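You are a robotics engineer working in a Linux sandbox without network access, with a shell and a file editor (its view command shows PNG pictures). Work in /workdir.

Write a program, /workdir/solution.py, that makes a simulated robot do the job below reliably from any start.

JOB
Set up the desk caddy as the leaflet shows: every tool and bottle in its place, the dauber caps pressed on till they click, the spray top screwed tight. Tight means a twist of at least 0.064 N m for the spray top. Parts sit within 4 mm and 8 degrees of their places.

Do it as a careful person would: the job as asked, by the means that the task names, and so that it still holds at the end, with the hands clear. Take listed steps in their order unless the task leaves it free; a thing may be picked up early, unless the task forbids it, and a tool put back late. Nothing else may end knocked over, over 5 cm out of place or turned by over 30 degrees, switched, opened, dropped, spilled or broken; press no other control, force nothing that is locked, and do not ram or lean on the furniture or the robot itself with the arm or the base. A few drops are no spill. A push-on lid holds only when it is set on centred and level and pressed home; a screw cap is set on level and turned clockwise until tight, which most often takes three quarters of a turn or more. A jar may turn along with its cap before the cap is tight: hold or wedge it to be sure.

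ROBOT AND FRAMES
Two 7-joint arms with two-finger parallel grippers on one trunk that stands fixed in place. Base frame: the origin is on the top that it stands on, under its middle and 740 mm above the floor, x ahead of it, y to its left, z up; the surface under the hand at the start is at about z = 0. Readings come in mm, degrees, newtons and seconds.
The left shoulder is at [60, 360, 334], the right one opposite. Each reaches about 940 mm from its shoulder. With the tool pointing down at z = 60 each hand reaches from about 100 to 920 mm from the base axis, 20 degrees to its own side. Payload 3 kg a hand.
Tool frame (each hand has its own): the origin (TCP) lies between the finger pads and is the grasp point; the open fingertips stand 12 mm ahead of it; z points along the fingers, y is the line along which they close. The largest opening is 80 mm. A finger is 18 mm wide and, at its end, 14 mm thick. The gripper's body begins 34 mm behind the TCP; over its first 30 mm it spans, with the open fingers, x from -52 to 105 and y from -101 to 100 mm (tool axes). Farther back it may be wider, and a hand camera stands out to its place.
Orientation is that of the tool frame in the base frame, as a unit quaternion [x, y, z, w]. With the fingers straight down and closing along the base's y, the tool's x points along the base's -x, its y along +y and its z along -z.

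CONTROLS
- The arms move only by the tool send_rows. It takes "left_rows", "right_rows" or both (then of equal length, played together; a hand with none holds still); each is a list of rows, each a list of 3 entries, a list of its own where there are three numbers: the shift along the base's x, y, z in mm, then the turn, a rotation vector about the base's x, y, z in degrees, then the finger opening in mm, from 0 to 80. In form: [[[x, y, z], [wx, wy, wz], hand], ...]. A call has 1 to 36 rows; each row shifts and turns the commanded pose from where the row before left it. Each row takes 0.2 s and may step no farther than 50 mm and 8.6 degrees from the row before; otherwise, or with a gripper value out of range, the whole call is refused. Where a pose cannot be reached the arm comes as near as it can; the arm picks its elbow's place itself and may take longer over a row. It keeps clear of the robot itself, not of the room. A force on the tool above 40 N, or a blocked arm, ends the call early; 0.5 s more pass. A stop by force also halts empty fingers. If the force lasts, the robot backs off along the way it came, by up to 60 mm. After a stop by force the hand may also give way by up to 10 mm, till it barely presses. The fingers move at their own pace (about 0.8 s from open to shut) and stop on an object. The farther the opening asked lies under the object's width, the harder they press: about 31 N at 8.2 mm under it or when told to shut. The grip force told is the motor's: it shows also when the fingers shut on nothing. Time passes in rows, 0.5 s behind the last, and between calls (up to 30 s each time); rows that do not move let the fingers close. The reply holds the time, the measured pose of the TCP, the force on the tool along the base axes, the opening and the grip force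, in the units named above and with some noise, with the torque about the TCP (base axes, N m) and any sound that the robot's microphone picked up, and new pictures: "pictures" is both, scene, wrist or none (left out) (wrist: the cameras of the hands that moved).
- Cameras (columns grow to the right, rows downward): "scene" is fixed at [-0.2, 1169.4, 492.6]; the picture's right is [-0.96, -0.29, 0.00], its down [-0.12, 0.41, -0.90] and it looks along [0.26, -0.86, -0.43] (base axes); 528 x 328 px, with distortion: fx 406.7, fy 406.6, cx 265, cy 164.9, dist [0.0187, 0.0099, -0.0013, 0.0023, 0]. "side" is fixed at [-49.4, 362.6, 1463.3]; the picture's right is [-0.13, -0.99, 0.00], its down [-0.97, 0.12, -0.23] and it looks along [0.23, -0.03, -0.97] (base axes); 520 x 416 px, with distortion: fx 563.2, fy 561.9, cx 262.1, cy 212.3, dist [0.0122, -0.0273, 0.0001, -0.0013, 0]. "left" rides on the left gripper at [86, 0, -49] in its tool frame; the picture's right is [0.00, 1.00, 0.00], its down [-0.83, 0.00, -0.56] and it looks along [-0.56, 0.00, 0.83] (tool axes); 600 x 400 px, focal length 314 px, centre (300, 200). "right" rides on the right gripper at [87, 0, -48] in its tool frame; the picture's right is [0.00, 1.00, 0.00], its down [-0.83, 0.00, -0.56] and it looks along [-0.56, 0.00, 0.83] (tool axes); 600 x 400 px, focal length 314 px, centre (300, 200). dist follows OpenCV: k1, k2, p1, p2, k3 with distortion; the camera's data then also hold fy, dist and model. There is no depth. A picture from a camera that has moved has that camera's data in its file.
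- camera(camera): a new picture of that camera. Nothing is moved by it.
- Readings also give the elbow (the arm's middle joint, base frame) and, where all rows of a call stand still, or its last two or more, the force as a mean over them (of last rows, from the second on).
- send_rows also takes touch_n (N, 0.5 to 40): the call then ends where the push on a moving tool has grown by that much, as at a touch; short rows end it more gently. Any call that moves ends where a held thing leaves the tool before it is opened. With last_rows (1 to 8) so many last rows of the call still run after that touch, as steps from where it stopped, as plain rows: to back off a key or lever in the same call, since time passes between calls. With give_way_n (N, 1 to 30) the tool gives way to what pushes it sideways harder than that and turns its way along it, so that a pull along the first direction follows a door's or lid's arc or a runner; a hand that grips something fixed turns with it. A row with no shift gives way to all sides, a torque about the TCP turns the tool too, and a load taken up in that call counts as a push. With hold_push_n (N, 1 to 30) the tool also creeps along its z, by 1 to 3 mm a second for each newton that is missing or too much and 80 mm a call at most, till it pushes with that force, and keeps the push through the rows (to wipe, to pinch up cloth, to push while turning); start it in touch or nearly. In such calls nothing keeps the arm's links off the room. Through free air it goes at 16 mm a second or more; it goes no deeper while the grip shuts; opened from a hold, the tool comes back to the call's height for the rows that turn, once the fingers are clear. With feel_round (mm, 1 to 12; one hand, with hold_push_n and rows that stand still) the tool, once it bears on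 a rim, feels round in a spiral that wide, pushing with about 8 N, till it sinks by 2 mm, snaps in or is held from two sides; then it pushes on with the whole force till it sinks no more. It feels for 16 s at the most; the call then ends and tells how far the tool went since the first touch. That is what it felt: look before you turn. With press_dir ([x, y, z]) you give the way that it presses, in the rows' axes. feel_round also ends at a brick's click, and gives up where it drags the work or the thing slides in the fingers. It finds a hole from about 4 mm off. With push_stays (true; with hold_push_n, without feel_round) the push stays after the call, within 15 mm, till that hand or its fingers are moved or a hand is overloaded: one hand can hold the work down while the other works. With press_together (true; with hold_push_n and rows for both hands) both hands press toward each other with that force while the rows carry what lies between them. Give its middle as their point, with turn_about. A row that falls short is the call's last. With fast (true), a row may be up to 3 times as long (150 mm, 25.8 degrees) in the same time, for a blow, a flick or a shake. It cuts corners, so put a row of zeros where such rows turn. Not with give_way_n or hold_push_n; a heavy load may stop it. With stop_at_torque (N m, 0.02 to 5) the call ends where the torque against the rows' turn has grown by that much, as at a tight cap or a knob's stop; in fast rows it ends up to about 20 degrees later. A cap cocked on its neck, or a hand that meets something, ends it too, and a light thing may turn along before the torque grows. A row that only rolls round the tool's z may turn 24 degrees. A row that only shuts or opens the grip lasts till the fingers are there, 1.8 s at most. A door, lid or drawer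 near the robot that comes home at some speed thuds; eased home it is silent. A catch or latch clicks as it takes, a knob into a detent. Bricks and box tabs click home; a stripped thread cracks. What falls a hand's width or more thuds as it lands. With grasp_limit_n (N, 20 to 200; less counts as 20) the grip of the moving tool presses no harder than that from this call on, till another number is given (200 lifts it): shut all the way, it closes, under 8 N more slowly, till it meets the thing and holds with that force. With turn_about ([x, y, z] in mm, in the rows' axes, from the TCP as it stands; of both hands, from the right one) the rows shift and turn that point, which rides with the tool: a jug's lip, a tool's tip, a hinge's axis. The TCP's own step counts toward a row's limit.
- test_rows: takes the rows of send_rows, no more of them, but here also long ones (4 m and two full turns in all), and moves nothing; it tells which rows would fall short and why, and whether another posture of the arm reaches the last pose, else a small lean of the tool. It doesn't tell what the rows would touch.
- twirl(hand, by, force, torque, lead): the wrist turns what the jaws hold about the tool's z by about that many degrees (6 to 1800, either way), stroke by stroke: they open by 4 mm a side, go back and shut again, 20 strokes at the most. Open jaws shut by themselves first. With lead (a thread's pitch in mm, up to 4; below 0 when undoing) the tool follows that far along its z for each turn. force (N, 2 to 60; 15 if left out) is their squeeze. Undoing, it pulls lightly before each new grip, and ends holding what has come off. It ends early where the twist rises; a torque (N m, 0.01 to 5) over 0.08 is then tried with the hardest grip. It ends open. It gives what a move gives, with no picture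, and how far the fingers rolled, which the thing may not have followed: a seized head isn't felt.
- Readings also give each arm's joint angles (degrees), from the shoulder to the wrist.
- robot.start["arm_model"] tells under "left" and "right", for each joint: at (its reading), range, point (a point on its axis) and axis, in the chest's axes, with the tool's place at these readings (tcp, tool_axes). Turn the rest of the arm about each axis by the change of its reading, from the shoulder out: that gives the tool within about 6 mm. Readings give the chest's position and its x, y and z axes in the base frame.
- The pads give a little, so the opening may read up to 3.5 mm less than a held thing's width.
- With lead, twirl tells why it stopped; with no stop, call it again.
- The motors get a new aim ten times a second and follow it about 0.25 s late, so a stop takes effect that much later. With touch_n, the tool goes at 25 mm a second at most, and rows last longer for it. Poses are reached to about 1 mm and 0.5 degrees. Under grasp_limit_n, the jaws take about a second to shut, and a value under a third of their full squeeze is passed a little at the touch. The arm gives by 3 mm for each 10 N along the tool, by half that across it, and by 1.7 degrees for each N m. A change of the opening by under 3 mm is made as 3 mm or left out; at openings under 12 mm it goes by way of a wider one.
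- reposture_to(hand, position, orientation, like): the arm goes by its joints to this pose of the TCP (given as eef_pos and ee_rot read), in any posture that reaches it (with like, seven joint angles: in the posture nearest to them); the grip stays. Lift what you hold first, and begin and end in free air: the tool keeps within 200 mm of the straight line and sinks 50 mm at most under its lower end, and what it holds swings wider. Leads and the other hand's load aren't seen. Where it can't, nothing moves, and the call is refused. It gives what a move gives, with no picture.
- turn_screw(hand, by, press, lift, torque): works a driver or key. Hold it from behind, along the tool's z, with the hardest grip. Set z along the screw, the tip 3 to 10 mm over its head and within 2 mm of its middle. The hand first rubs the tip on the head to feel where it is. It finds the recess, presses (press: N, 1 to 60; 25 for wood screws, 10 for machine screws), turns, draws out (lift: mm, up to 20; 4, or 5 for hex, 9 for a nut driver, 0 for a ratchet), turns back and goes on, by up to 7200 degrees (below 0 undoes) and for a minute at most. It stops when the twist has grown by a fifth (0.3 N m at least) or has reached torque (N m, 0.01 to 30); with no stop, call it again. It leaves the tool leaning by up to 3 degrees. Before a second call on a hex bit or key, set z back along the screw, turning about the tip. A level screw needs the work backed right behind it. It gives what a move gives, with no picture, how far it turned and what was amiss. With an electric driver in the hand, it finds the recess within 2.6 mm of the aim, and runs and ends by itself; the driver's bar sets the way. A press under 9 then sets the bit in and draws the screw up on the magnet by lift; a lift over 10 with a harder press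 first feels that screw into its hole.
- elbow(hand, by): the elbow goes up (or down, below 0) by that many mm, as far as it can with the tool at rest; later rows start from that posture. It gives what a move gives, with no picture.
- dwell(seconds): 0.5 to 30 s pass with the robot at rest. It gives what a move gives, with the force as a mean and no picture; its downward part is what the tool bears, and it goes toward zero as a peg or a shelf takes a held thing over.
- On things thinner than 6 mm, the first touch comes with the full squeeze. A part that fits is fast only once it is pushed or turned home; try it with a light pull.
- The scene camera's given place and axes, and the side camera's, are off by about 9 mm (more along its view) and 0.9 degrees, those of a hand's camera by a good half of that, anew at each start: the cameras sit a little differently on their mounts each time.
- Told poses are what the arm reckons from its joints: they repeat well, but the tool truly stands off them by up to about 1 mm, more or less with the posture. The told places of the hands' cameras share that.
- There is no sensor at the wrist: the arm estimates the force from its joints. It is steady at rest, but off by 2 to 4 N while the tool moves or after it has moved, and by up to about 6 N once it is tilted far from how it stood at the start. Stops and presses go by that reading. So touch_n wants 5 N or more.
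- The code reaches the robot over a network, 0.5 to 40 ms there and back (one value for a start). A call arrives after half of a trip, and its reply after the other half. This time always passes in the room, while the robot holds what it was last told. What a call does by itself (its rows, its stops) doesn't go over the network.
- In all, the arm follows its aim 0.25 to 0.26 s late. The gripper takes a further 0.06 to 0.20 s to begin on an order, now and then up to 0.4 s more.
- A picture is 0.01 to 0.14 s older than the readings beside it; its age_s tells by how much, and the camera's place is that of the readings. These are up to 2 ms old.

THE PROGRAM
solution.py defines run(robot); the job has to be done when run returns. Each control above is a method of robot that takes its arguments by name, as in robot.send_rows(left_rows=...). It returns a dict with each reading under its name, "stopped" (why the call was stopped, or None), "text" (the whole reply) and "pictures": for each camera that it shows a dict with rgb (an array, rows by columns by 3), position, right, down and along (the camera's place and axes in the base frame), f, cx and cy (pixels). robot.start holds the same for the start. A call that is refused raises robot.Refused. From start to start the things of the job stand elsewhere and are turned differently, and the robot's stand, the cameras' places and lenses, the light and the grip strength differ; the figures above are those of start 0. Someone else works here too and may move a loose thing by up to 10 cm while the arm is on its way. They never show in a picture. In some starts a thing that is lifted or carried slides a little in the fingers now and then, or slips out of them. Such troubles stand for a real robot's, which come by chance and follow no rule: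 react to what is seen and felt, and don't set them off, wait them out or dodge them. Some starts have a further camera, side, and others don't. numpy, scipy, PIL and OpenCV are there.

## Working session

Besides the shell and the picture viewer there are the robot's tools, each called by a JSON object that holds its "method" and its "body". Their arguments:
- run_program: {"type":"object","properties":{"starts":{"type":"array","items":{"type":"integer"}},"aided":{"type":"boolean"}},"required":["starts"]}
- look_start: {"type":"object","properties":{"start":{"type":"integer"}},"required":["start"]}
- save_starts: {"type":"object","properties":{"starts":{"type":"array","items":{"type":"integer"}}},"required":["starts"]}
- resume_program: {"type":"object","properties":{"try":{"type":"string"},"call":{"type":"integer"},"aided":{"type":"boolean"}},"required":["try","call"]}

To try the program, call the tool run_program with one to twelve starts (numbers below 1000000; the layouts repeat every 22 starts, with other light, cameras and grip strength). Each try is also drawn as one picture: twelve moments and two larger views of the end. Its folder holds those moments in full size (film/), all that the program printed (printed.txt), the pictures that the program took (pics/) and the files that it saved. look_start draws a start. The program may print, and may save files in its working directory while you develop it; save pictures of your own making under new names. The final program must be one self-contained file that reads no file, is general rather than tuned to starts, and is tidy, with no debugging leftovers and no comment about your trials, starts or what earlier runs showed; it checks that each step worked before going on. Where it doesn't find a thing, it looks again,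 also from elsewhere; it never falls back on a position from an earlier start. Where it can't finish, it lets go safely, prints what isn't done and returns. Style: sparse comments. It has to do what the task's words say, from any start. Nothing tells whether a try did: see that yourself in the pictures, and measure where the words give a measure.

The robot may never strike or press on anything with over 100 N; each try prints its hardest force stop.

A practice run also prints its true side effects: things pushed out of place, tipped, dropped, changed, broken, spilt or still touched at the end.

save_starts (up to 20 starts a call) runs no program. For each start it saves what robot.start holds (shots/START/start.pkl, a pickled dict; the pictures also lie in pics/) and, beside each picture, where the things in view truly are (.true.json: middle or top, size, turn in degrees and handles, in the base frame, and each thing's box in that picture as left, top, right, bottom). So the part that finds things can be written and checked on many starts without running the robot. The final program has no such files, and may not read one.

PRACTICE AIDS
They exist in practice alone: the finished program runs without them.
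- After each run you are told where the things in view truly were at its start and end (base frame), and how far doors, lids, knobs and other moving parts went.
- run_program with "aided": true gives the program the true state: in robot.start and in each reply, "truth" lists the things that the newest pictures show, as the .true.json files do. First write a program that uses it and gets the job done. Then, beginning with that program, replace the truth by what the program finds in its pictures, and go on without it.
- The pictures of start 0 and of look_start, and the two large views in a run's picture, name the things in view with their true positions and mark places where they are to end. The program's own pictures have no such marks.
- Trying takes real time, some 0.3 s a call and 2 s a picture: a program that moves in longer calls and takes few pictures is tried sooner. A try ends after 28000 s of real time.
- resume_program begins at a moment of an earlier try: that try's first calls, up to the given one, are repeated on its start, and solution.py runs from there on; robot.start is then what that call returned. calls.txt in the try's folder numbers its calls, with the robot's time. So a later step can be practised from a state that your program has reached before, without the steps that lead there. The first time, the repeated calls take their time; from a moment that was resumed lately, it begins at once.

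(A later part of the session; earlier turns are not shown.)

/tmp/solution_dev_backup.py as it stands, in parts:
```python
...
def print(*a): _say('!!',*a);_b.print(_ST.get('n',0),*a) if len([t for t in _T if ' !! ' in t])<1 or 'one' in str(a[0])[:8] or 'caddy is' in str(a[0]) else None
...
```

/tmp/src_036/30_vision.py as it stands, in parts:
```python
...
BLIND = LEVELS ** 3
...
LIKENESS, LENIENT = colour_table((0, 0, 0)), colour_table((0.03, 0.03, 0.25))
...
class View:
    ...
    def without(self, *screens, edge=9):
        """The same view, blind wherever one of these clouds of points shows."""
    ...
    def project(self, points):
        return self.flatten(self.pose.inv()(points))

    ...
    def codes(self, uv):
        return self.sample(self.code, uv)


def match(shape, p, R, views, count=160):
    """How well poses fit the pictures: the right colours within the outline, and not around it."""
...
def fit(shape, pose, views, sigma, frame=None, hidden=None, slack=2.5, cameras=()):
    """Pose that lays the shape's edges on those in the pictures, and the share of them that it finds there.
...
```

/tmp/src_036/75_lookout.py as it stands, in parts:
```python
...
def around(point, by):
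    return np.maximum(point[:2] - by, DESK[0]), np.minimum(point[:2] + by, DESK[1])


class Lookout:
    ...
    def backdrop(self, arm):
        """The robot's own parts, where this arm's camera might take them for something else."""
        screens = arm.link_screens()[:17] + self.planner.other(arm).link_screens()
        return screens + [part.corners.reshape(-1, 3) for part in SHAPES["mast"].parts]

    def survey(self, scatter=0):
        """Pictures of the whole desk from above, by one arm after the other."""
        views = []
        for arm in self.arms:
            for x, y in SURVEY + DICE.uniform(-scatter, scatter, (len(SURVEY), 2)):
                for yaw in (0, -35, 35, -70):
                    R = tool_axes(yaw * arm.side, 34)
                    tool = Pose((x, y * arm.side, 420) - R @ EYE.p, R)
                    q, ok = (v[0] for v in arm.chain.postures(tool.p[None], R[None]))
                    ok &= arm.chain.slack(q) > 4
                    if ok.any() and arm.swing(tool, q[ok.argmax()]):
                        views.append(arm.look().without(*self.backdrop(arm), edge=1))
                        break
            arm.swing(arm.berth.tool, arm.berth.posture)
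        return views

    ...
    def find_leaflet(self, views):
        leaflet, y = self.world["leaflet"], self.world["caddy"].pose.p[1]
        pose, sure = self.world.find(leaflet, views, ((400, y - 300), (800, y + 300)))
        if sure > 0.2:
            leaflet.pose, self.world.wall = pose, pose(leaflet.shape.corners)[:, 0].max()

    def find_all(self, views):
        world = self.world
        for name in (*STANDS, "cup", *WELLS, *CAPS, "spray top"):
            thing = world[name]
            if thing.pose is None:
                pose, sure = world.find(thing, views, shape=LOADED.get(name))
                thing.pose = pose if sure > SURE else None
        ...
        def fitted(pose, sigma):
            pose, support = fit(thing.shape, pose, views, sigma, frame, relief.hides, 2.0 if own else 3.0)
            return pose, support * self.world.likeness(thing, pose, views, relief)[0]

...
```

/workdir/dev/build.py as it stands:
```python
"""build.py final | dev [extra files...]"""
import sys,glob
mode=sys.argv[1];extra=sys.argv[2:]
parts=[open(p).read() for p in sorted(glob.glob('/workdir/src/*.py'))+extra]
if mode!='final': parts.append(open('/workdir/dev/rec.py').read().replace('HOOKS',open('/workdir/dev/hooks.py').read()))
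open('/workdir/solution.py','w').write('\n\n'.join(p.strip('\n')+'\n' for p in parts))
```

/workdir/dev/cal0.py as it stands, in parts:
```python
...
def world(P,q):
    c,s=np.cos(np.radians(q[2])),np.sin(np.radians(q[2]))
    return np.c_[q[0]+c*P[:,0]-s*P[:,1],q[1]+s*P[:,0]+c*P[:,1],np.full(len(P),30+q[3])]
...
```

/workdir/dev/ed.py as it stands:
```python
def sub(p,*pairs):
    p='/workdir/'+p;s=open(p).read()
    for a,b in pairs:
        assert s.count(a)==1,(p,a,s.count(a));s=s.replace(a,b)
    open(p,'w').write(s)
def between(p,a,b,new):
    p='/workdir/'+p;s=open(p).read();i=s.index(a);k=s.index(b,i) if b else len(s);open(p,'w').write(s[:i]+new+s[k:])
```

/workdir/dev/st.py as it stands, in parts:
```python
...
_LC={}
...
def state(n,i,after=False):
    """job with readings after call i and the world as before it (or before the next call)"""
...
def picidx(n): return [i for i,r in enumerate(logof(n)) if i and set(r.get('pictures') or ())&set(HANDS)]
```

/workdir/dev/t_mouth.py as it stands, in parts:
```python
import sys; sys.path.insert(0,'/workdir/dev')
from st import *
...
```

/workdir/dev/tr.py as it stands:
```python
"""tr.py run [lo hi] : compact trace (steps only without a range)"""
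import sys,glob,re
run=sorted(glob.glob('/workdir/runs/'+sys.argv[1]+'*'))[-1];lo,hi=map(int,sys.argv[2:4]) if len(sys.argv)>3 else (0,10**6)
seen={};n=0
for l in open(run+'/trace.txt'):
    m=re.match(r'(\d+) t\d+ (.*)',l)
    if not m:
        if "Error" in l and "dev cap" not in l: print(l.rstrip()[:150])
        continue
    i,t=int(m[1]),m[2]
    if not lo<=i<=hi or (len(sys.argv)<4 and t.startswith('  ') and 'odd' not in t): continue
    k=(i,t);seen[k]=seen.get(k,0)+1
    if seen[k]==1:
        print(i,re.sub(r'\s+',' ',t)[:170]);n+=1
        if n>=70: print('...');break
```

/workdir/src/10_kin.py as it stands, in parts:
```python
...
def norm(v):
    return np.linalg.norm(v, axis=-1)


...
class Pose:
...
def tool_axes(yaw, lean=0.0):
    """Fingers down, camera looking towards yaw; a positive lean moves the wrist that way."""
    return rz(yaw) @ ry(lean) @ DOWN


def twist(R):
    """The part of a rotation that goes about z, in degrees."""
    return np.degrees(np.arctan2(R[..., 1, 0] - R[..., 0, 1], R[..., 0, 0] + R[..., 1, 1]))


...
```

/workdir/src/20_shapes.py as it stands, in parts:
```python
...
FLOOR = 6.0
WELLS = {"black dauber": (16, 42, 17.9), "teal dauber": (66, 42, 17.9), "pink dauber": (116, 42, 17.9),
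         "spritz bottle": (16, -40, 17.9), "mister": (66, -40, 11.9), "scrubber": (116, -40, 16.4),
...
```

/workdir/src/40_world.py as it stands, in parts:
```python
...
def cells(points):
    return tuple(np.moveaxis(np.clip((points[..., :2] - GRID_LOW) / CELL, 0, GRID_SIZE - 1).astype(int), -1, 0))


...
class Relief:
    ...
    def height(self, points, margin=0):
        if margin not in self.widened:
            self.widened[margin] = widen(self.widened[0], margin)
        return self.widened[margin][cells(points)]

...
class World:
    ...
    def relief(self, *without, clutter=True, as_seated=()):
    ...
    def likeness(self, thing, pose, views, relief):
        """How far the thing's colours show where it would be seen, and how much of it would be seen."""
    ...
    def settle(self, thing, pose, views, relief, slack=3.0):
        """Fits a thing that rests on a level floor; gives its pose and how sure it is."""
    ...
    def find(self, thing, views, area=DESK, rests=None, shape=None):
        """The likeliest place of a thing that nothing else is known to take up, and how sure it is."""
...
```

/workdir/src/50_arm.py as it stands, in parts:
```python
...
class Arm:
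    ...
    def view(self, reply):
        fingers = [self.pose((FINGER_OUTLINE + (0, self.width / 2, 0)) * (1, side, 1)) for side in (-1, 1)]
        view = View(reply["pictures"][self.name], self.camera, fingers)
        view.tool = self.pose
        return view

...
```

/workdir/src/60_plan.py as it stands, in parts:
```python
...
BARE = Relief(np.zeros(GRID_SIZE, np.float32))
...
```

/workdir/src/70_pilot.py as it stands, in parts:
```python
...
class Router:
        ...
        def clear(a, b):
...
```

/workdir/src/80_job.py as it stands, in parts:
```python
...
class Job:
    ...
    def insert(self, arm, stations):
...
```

```bash
cd /workdir && cat >> dev/st.py <<'EOF'
def views_of(n,lo,hi):
    out=[]
    for i in picidx(n):
        if lo<=i<=hi:
            j=state(n,i,True);out.append(j.view.without(*j.lookout.backdrop(j.arm),edge=1))
    return out
EOF
cat > /tmp/t1.py <<'EOF'
import sys; sys.path.insert(0,'/workdir/dev')
from st import *
np.set_printoptions(suppress=True,precision=2,linewidth=200)
n='037_start329';j=state(n,130);W=j.world;t=W['black dauber'];V=views_of(n,97,129)
pose=Pose((615,-433,0));lf=W['leaflet']
print(W.bulk[cells(pose.p)],W.clutter[cells(pose.p)],W.relief(t,clutter=False).height(pose.p),lf.pose(lf.shape.corners)[:,1].min(),W.wall)
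for v in V:
    uv,d=v.project(pose(t.shape.centre))
    if d>0 and (abs(uv-v.middle)<v.middle+30).all(): print(uv,match(t.shape,pose.p[None],pose.R[None],[v]),W.likeness(t,pose,[v],W.relief(t,clutter=False)),W.settle(t,pose,[v],BARE)[1])
print(W.find(t,V)[1],W.find(t,V,around(pose.p,100))[1]);W.bulk[:]=False;print(W.find(t,V)[1])
EOF
OMP_NUM_THREADS=1 python /tmp/t1.py
```

```text
False 0.0 102.57372 -440.7626191305162 709.1080173773554
[493.76 366.  ] [0.] (np.float32(0.0), 0.0) 0.0
[367.05 318.82] [0.42] (np.float32(0.5364773), 0.155) 0.4372235834598541
[153.69 354.44] [0.] (np.float32(0.0), 0.0) 0.0
[ 19.81 310.76] [0.32] (np.float32(0.0), 0.0) 0.4202815481659138
0.0960327911074248 0.0
0.0
```

```bash
cd /workdir && grep -h "find leaflet" runs/03[67]_*/trace.txt | cut -c1-70 | awk '{printf "%s | ", substr($0, index($0,"["))}'; cat > /tmp/t1.py <<'EOF'
import sys; sys.path.insert(0,'/workdir/dev')
from st import *
np.set_printoptions(suppress=True,precision=2,linewidth=200)
n='037_start329';j=state(n,130);W=j.world;V=views_of(n,1,45);lf=W['leaflet'];ims=[]
for v in V:
    uv,d=v.project(lf.pose(lf.shape.centre))
    if d>0 and -50<uv[0]<650 and uv[1]<520:
        im=v.rgb[...,::-1].copy();im[v.code==BLIND]//=2
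        cv2.polylines(im,[cv2.convexHull(v.project(lf.pose(lf.shape.corners))[0].astype(np.int32))],True,(0,0,255),2);ims.append(im[170:])
ims=ims[:4];cv2.imwrite('view/a.png',np.vstack([np.hstack(ims[:2]),np.hstack((ims[2:]+ims)[:2])]))
EOF
OMP_NUM_THREADS=1 python /tmp/t1.py
```

```text
[541.7 234.2   0.5] y-87.6 t30 0.67 | [543.7 -69.5   0.5] y-90.0 t30 0.73 | [469.7 258.    0.5] y-88.3 t30 0.79 | [555.7  31.6   0.5] y-89.3 t30 0.60 | [528.6 -32.6   0.5] y-90.7 t30 0.61 | [526.5 306.6   0.5] y-92.7 t30 0.64 | [543.  260.9   0.5] y-92.2 t30 0.68 | [520.7 346.6   0.5] y-88.0 t30 0.63 | [529.7 309.5   0.5] y-90.4 t30 0.80 | [545.  528.6   0.5] y-88.6 t30 0.73 | [549.9 327.9   0.5] y-89.4 t30 0.63 | [543.1 307.9   0.5] y-89.9 t30 0.66 | [550.2 127.4   0.5] y-88.5 t30 0.61 | [553.8  46.5   0.5] y-88.8 t30 0.71 | [544.2 174.7   0.5] y-92.5 t30 0.57 | [543.3 251.    0.5] y-90.1 t30 0.65 | [553.5  -6.9   0.5] y-90.3 t30 0.70 | [516.2 111.5   0.5] y-91.8 t30 0.76 | [545.2 110.    0.5] y-91.3 t30 0.74 | [527.9 331.9   0.5] y-92.7 t30 0.74 | [526.   92.3   0.5] y-89.8 t30 0.65 | [536.   80.3   0.5] y-91.7 t30 0.66 | [ 551.6 -230.8    0.5] y-88.2 t30 0.53 | [550.3 287.4   0.5] y-89.4 t30 0.76 | 
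```

View /workdir/view/a.png

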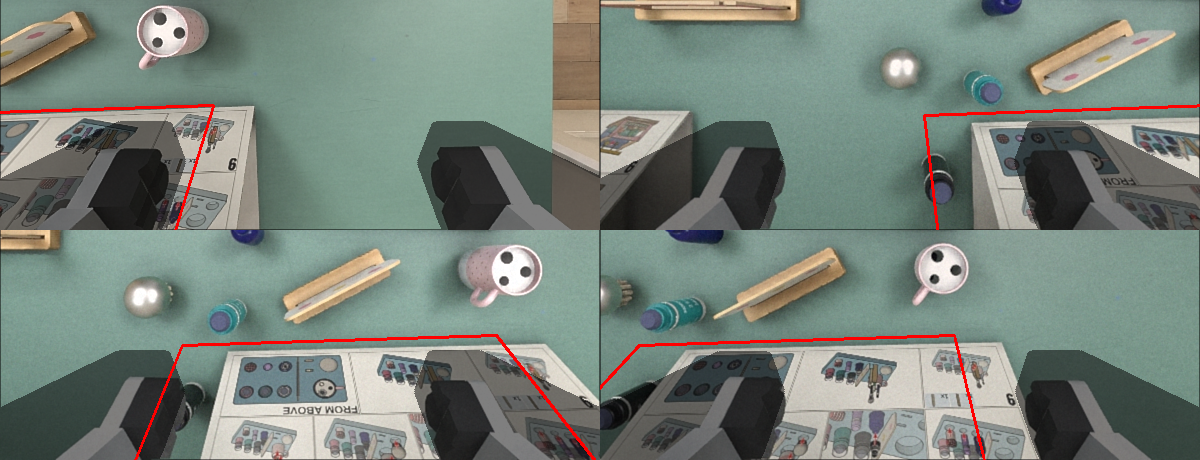

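```bash
cd /workdir && sed -n '/^def shake/,/^def search/p' src/30_vision.py; cat > /tmp/t1.py <<'EOF'
import sys; sys.path.insert(0,'/workdir/dev')
from st import *
import st
np.set_printoptions(suppress=True,precision=2,linewidth=200)
for n in ('037_start329','037_start317','036_start294','036_start296','037_start328'):
    j=state(n,70);W=j.world;V=views_of(n,1,45);lf=W['leaflet'];dy=np.arange(-80,81,10.)
    print(n[-3:],len(V),lf.pose.p.round())
    for c in (160,400):
        S=np.array([match(lf.shape,lf.pose.p+np.c_[0*dy+dx,dy,0*dy],np.tile(lf.pose.R,(len(dy),1,1)),V,c) for dx in (-10,0,10,20)])
        print('  ',(100*S.max(0)).round().astype(int),S.max(1).argmax())
    st._LC.clear()
EOF
OMP_NUM_THREADS=1 python /tmp/t1.py
```

```text
def shake(pose, frame, x):
    """Copies of a pose, each shifted and turned by a row of x in the axes of frame."""
    turns = frame.R @ rotmat(x[:, 3:]) @ frame.R.T
    return frame.p + x[:, :3] @ frame.R.T + turns @ (pose.p - frame.p), turns @ pose.R


def polish(shape, pose, views, sigma, frame=None, rounds=5, count=120):
    frame = frame or Pose(pose(shape.centre))
    best, sigma = np.zeros(6), np.asarray(sigma, float)
    for level in 0.62 ** np.arange(rounds):
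        x = best + level * sigma * DICE.normal(size=(count, 6)) * (np.arange(count) > 0)[:, None]
        score = match(shape, *shake(pose, frame, x), views)
        score -= 0.004 * ((x / np.maximum(sigma, 1e-6)) ** 2).sum(1)
        best = x[np.argsort(-score)[:3 if level > 0.3 else 8]].mean(0)
    p, R = shake(pose, frame, best[None])
    return Pose(p[0], R[0]), match(shape, p, R, views, 400)[0]


def search(shape, views, low, high, rests, allowed, keep=4):
329 17 [ 552. -231.    0.]
   [36 36 36 43 42 43 45 46 46 48 50 50 51 56 55 56 56] 1
   [40 39 40 42 39 41 44 47 45 48 49 47 47 52 53 51 53] 1
317 18 [516. 111.   1.]
   [53 56 65 67 69 68 68 69 67 70 72 70 68 66 60 60 61] 1
   [56 57 62 64 66 65 66 66 66 67 69 67 65 65 62 61 58] 1
294 18 [544. -69.   1.]
   [49 55 57 58 60 63 63 65 66 62 63 61 61 59 53 51 50] 1
   [49 52 56 57 60 60 57 64 66 62 61 59 59 61 57 52 49] 1
296 17 [470. 258.   1.]
   [55 57 61 68 69 71 70 70 77 72 68 67 65 69 65 63 62] 1
   [55 59 62 67 68 67 66 69 76 71 66 66 65 68 65 64 61] 1
328 17 [536.  80.   0.]
   [55 60 63 66 65 69 69 68 69 62 63 62 61 60 61 61 60] 1
   [54 58 62 63 62 68 70 68 67 64 64 64 62 62 59 59 58] 1
```

```bash
cd /workdir && cat > /tmp/e1.py <<'EOF'
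import sys; sys.path.insert(0,'/workdir/dev')
from ed import *
sub('src/75_lookout.py',('''        if sure > 0.2:
            leaflet.pose, self.world.wall = pose, pose(leaflet.shape.corners)[:, 0].max()
''','''        if sure > 0.2:
            def desk_within(pose):
                points = pose(leaflet.shape.points[::30])
                return sum((LIKENESS[view.codes(view.project(points)[0]), 0] > 0.5).sum() for view in views)

            pose = min((pose @ Pose((aside, 0, 0)) for aside in range(-90, 91, 3)), key=desk_within)
            leaflet.pose = self.world.settle(leaflet, pose, views, BARE, 10)[0]
            self.world.wall = leaflet.pose(leaflet.shape.corners)[:, 0].max()
'''),
('''                    R = tool_axes(yaw * arm.side, 34)
''','''                    R = tool_axes(yaw * arm.side, 34 if x < 320 else 42 + scatter / 5)
'''))
EOF
python /tmp/e1.py; python dev/build.py dev; cat > /tmp/t1.py <<'EOF'
import sys; sys.path.insert(0,'/workdir/dev')
from st import *
import st
np.set_printoptions(suppress=True,precision=1,linewidth=200)
ims=[]
for n in ('037_start329','037_start317','036_start294','036_start296','037_start328','036_start290','036_start300','037_start320'):
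    j=state(n,70);W=j.world;V=views_of(n,1,45);lf=W['leaflet'];p0=lf.pose;w0=W.wall
    for t in W.things.values():
        if t.name!='caddy': t.pose=None
    j.lookout.find_leaflet(V);print(n[-3:],p0.p,lf.pose.p,round(twist(lf.pose.R),1),round(w0),round(W.wall))
    v=min(V,key=lambda v:norm(v.pose.p[:2]-lf.pose.p[:2]));im=v.rgb[...,::-1].copy()
    cv2.polylines(im,[cv2.convexHull(v.project(lf.pose(lf.shape.corners))[0].astype(np.int32))],True,(0,0,255),2);ims.append(cv2.resize(im[200:],None,fx=.5,fy=.5,interpolation=cv2.INTER_AREA))
    if '329' in n: print(W.find(W['black dauber'],V))
    st._LC.clear()
cv2.imwrite('view/a.png',np.vstack([np.hstack(ims[:4]),np.hstack(ims[4:])]))
EOF
OMP_NUM_THREADS=1 python /tmp/t1.py
```

```text
329 [ 551.6 -230.8    0.5] [ 561.2 -217.2    0.5] -88.1 709 719
(<v.Pose object at 0x7fd22ce1df70>, np.float64(0.12236097776894951))
317 [516.2 111.5   0.5] [514.6 102.3   0.5] -91.7 674 672
294 [543.7 -69.5   0.5] [ 540.5 -143.1    0.5] -89.9 695 692
296 [469.7 258.    0.5] [469.8 178.9   0.5] -88.7 627 626
328 [536.   80.3   0.5] [537.9  58.5   0.5] -91.8 693 695
290 [541.7 234.2   0.5] [543.2 211.1   0.5] -86.9 701 705
300 [526.5 306.6   0.5] [528.  325.3   0.5] -92.7 687 689
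320 [545.2 110.    0.5] [540.1  43.5   0.5] -90.3 701 692
```

View /workdir/view/a.png

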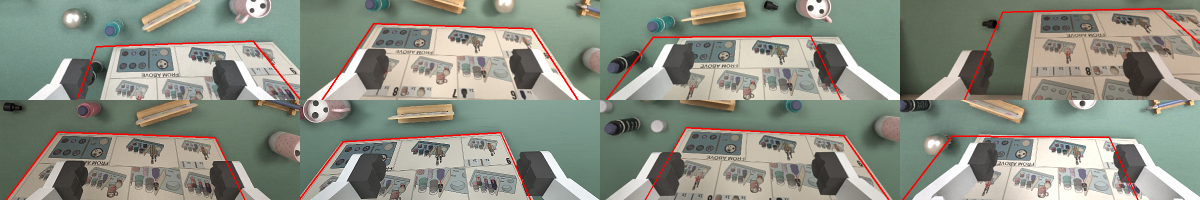

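```bash
cd /workdir && cat > /tmp/t2.py <<'EOF'
import sys; sys.path.insert(0,'/workdir/dev')
from st import *
import st
np.set_printoptions(suppress=True,precision=1,linewidth=200)
for n in ('037_start329','037_start317','036_start294','036_start296','037_start328','036_start290','036_start300','037_start320'):
    j=state(n,70);W=j.world;V=views_of(n,1,45);lf=W['leaflet'];p0=lf.pose
    R=[fit(lf.shape,p0@Pose((a,0,0)),V,(10,10,.3,.1,.1,2),slack=10) for a in range(-80,81,20)]
    print(n[-3:],p0.p[:2].round(),' '.join('%d:%d'%(p.p[1]-p0.p[1],100*s) for p,s in R))
    st._LC.clear()
EOF
OMP_NUM_THREADS=1 python /tmp/t2.py
```

```text
329 [ 552. -231.] 80:43 58:51 42:52 17:46 -2:46 -24:41 -38:40 -59:39 -81:40
317 [516. 111.] 82:52 61:51 38:57 19:65 0:90 -17:67 -40:62 -57:58 -80:53
294 [544. -69.] 79:48 60:44 38:48 19:55 -1:69 -9:69 -41:53 -58:50 -79:46
296 [470. 258.] 79:34 58:31 38:32 13:42 3:54 -16:34 -42:36 -59:35 -78:34
328 [536.  80.] 72:55 61:56 37:62 20:63 0:68 -21:77 -39:58 -59:58 -77:54
290 [542. 234.] 73:27 59:29 40:30 15:30 -5:41 -23:44 -32:39 -63:34 -80:36
300 [527. 307.] 80:50 58:54 32:65 22:76 8:65 -22:59 -38:57 -58:54 -77:46
320 [545. 110.] 80:43 58:43 36:47 19:53 3:76 -14:52 -41:52 -61:48 -79:47
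```

```bash
cd /workdir && cat > /tmp/e1.py <<'EOF'
import sys; sys.path.insert(0,'/workdir/dev')
from ed import *
between('src/75_lookout.py','            def desk_within(pose):','            self.world.wall = leaflet','''            fits = [fit(leaflet.shape, pose @ Pose((aside, 0, 0)), views, (8, 8, 0.3, 0.1, 0.1, 2), slack=10)
                    for aside in range(-80, 81, 8)]
            leaflet.pose = max(fits, key=lambda fitted: fitted[1])[0]
''')
EOF
python /tmp/e1.py; python dev/build.py dev; sed -n '/def find_leaflet/,/def find_all/p' src/75_lookout.py; OMP_NUM_THREADS=1 python /tmp/t1.py
```

```text
    def find_leaflet(self, views):
        leaflet, y = self.world["leaflet"], self.world["caddy"].pose.p[1]
        pose, sure = self.world.find(leaflet, views, ((400, y - 300), (800, y + 300)))
        if sure > 0.2:
            fits = [fit(leaflet.shape, pose @ Pose((aside, 0, 0)), views, (8, 8, 0.3, 0.1, 0.1, 2), slack=10)
                    for aside in range(-80, 81, 8)]
            leaflet.pose = max(fits, key=lambda fitted: fitted[1])[0]
            self.world.wall = leaflet.pose(leaflet.shape.corners)[:, 0].max()

    def find_all(self, views):
329 [ 551.6 -230.8    0.5] [ 560.3 -186.6    0.5] -88.1 709 718
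(<v.Pose object at 0x7fc3f9b20050>, np.float64(0.42835989204472186))
317 [516.2 111.5   0.5] [514.9 111.5   0.5] -91.8 674 672
294 [543.7 -69.5   0.5] [540.3 -78.9   0.5] -89.8 695 692
296 [469.7 258.    0.5] [466.9 261.8   0.6] -88.1 627 625
328 [536.   80.3   0.5] [537.8  58.6   0.7] -91.8 693 695
290 [541.7 234.2   0.5] [542.8 218.6   0.5] -86.8 701 705
300 [526.5 306.6   0.5] [528.1 329.3   0.6] -92.7 687 689
320 [545.2 110.    0.5] [542.6 113.8   0.5] -91.0 701 697
```

View /workdir/view/a.png

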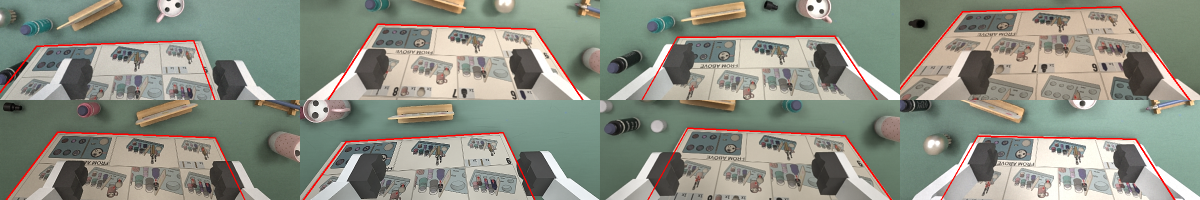

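```bash
cd /workdir && f(){ python dev/tr.py 037_start$1 $2 $3 | cut -c1-${4:-140} | grep -v -E " find |refused|sight caddy" | uniq | head -${5:-14}; echo; }; f 328 505 530 230 12; f 317 640 662 140 10; f 329 205 240 140 22; f 328 140 160 140 8; f 328 590 640 140 8
```

```text
505  sight spray top [-0.3 0.6 0. ] 0.0 0.49
505  screw (True, array([-0.08, -0.15, -0.17, -0.17, -0.04, -0.06, -0.01, 0.05]))
505 take dome brush right s41 b45 y0 c5.9 at [ 90.2 -57.5 0. ] y0.0 t0
507  travel right [ 93. -58. 77.] c1.3 q[78, 6, -11, 161, 70, 49, 17]
508  sight dome brush [-0.2 -0.2 0. ] -0.0 0.56
510  feel False left [ 0. 0.2 -0.7] F[-2. -0. -1.]
512  hold [-0.1 0. -0. ] [0. 0. 0.] like 0.90 own w 50.5 
512 insert dome brush right s40 b45 y-15 c3.0
514  travel right [294. 238. 94.] c3.0 q[67, 70, -9, 42, 21, 112, 16]
515  hold [-0.1 -0. -0. ] [0. 0. 0.] like 0.90 own w 50.2 
515  aim [ 0.1 3.8 -47.4] [-0.2 -0. 0. ] True
517  hold [ 0.2 -0. -0. ] [ 0. -0. 0.] like 0.86 own w 50.2 

641  travel right [ 474. -171. 281.] c0.0 q[7, 2, -4, 134, 58, 84, 15]
644  hold [-0. 0.6 -1.3] [-0. -0. 0.5] like 0.94 wit2 w 17.2 
648  feel False left [ 0.8 -0.3 0.2] F[-1. 0. -1.]
652 insert creaser right s107 b0 y90 c3.3
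658  travel left [204. 756. 380.] c0.0 q[-69, -24, -1, 136, 0, 68, 1]
658 !! creaser: the right hand finds no way there
658 hand_over creaser right s107 b0 y90 -> s42 b-90 y-90
660  travel right [ 382. -128. 265.] c0.0 q[18, -12, -7, 154, 72, 74, -116]

206  feel False left [-0.1 0.6 0.1] F[-1. -0. 1.]
208  hold [ 0.1 -0.1 -0. ] [-0. -0.1 -0. ] like 0.96 own w 31.4 
208 insert third cap right s14 b0 y-180 c7.0
225  travel right [ 336. -276. 122.] c7.0 q[140, 38, -104, 171, 65, 41, 22]
226  hold [0.2 0.1 0.6] [ 0. -0. 0.] like 0.97 own w 31.4 
226  aim [ 1. -1.2 -38.4] [ 0.1 -0.1 0. ] True
227  feel False left [ 0.6 -0.1 0.2] F[ 1. -1. 4.]
228  feel True left [ 0.6 -0.4 12.6] F[ 0. -1. 3.]
229  push [ 335. -280.3 90.1] Fz10 Tz-0.2 
230  feel True left [ 0.3 0.2 10.1] F[ 1. -2. 1.]
231 !! third cap: it won't go in
231 insert third cap right s14 b0 y-180 c7.0
233  travel right [ 338. -277. 122.] c7.0 q[139, 38, -104, 170, 65, 42, 22]
234  hold [ 0.1 -0. 0.3] [ 0. -0. -0.] like 0.90 own w 31.1 suspect [ 0.3 -0.4 -0.5]
234  aim [ -0. -0.8 -37.4] [ 0.2 -0.5 -0. ] True
235  feel False left [ 0.3 0.1 -0.4] F[-1. 0. 2.]
236  feel True left [ 0.3 -0.4 11.9] F[0. 0. 3.]
237  push [ 337.2 -282.1 86.1] Fz9 Tz-0.1 
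238  odd {'heard': 'snap'}
238  feel True left [0.6 0.4 6. ] F[2. 1. 1.]
240  sight third cap [-2.5 2. 0. ] 0.0 0.91
240 seek third cap

140  hold [0.1 0.3 0.3] [-0.2 -0. -0. ] like 0.55 own w 32.5 suspect [ -1.2 0.7 -19.5]
140 insert pink dauber left s53 b0 y-150 c1.0
142  travel left [375. 13. 107.] c1.0 q[61, 12, -13, 143, 6, 26, -62]
143  hold [ 0.1 0.2 -0. ] [-0.1 -0. -0. ] like 0.58 own w 32.5 suspect [ -0.2 0.5 -20.7]
148  travel right [ 482. -126. 219.] c3.7 q[14, 1, 9, 136, 29, 52, -120]
151  travel right [ 391. -163. 188.] c7.1 q[21, -14, 5, 161, 55, 34, -114]
155  hold [ -0.5 0.5 -19.4] [ 0.1 -0.1 0.3] like 0.86 wit2 w 32.5 SLID 
155  aim [ -0.3 0.9 -28. ] [-0.4 -0.3 -0. ] False

591  hold [0. 0. 0.] [0. 0. 0.] like 0.81 own w 8.6 
591 insert detail brush left s89 b-60 y-90 c1.0
593  travel left [374. 238. 197.] c1.0 q[9, -1, -12, 149, 47, 80, -153]
595  travel right [432. 113. 183.] c0.6 q[-7, 38, 46, 119, 73, 56, 36]
601  travel right [278. 187. 229.] c0.9 q[68, 9, 1, 129, -31, 29, 66]
605  hold [-0.7 0.2 -0.3] [-0. 0.1 0. ] like 0.78 wit2 w 8.6 
605  aim [ 0.1 0.4 -95. ] [-0.1 -0.1 -0. ] False
606  feel False left [-0.1 -0. 0.2] F[2. 0. 0.]
```

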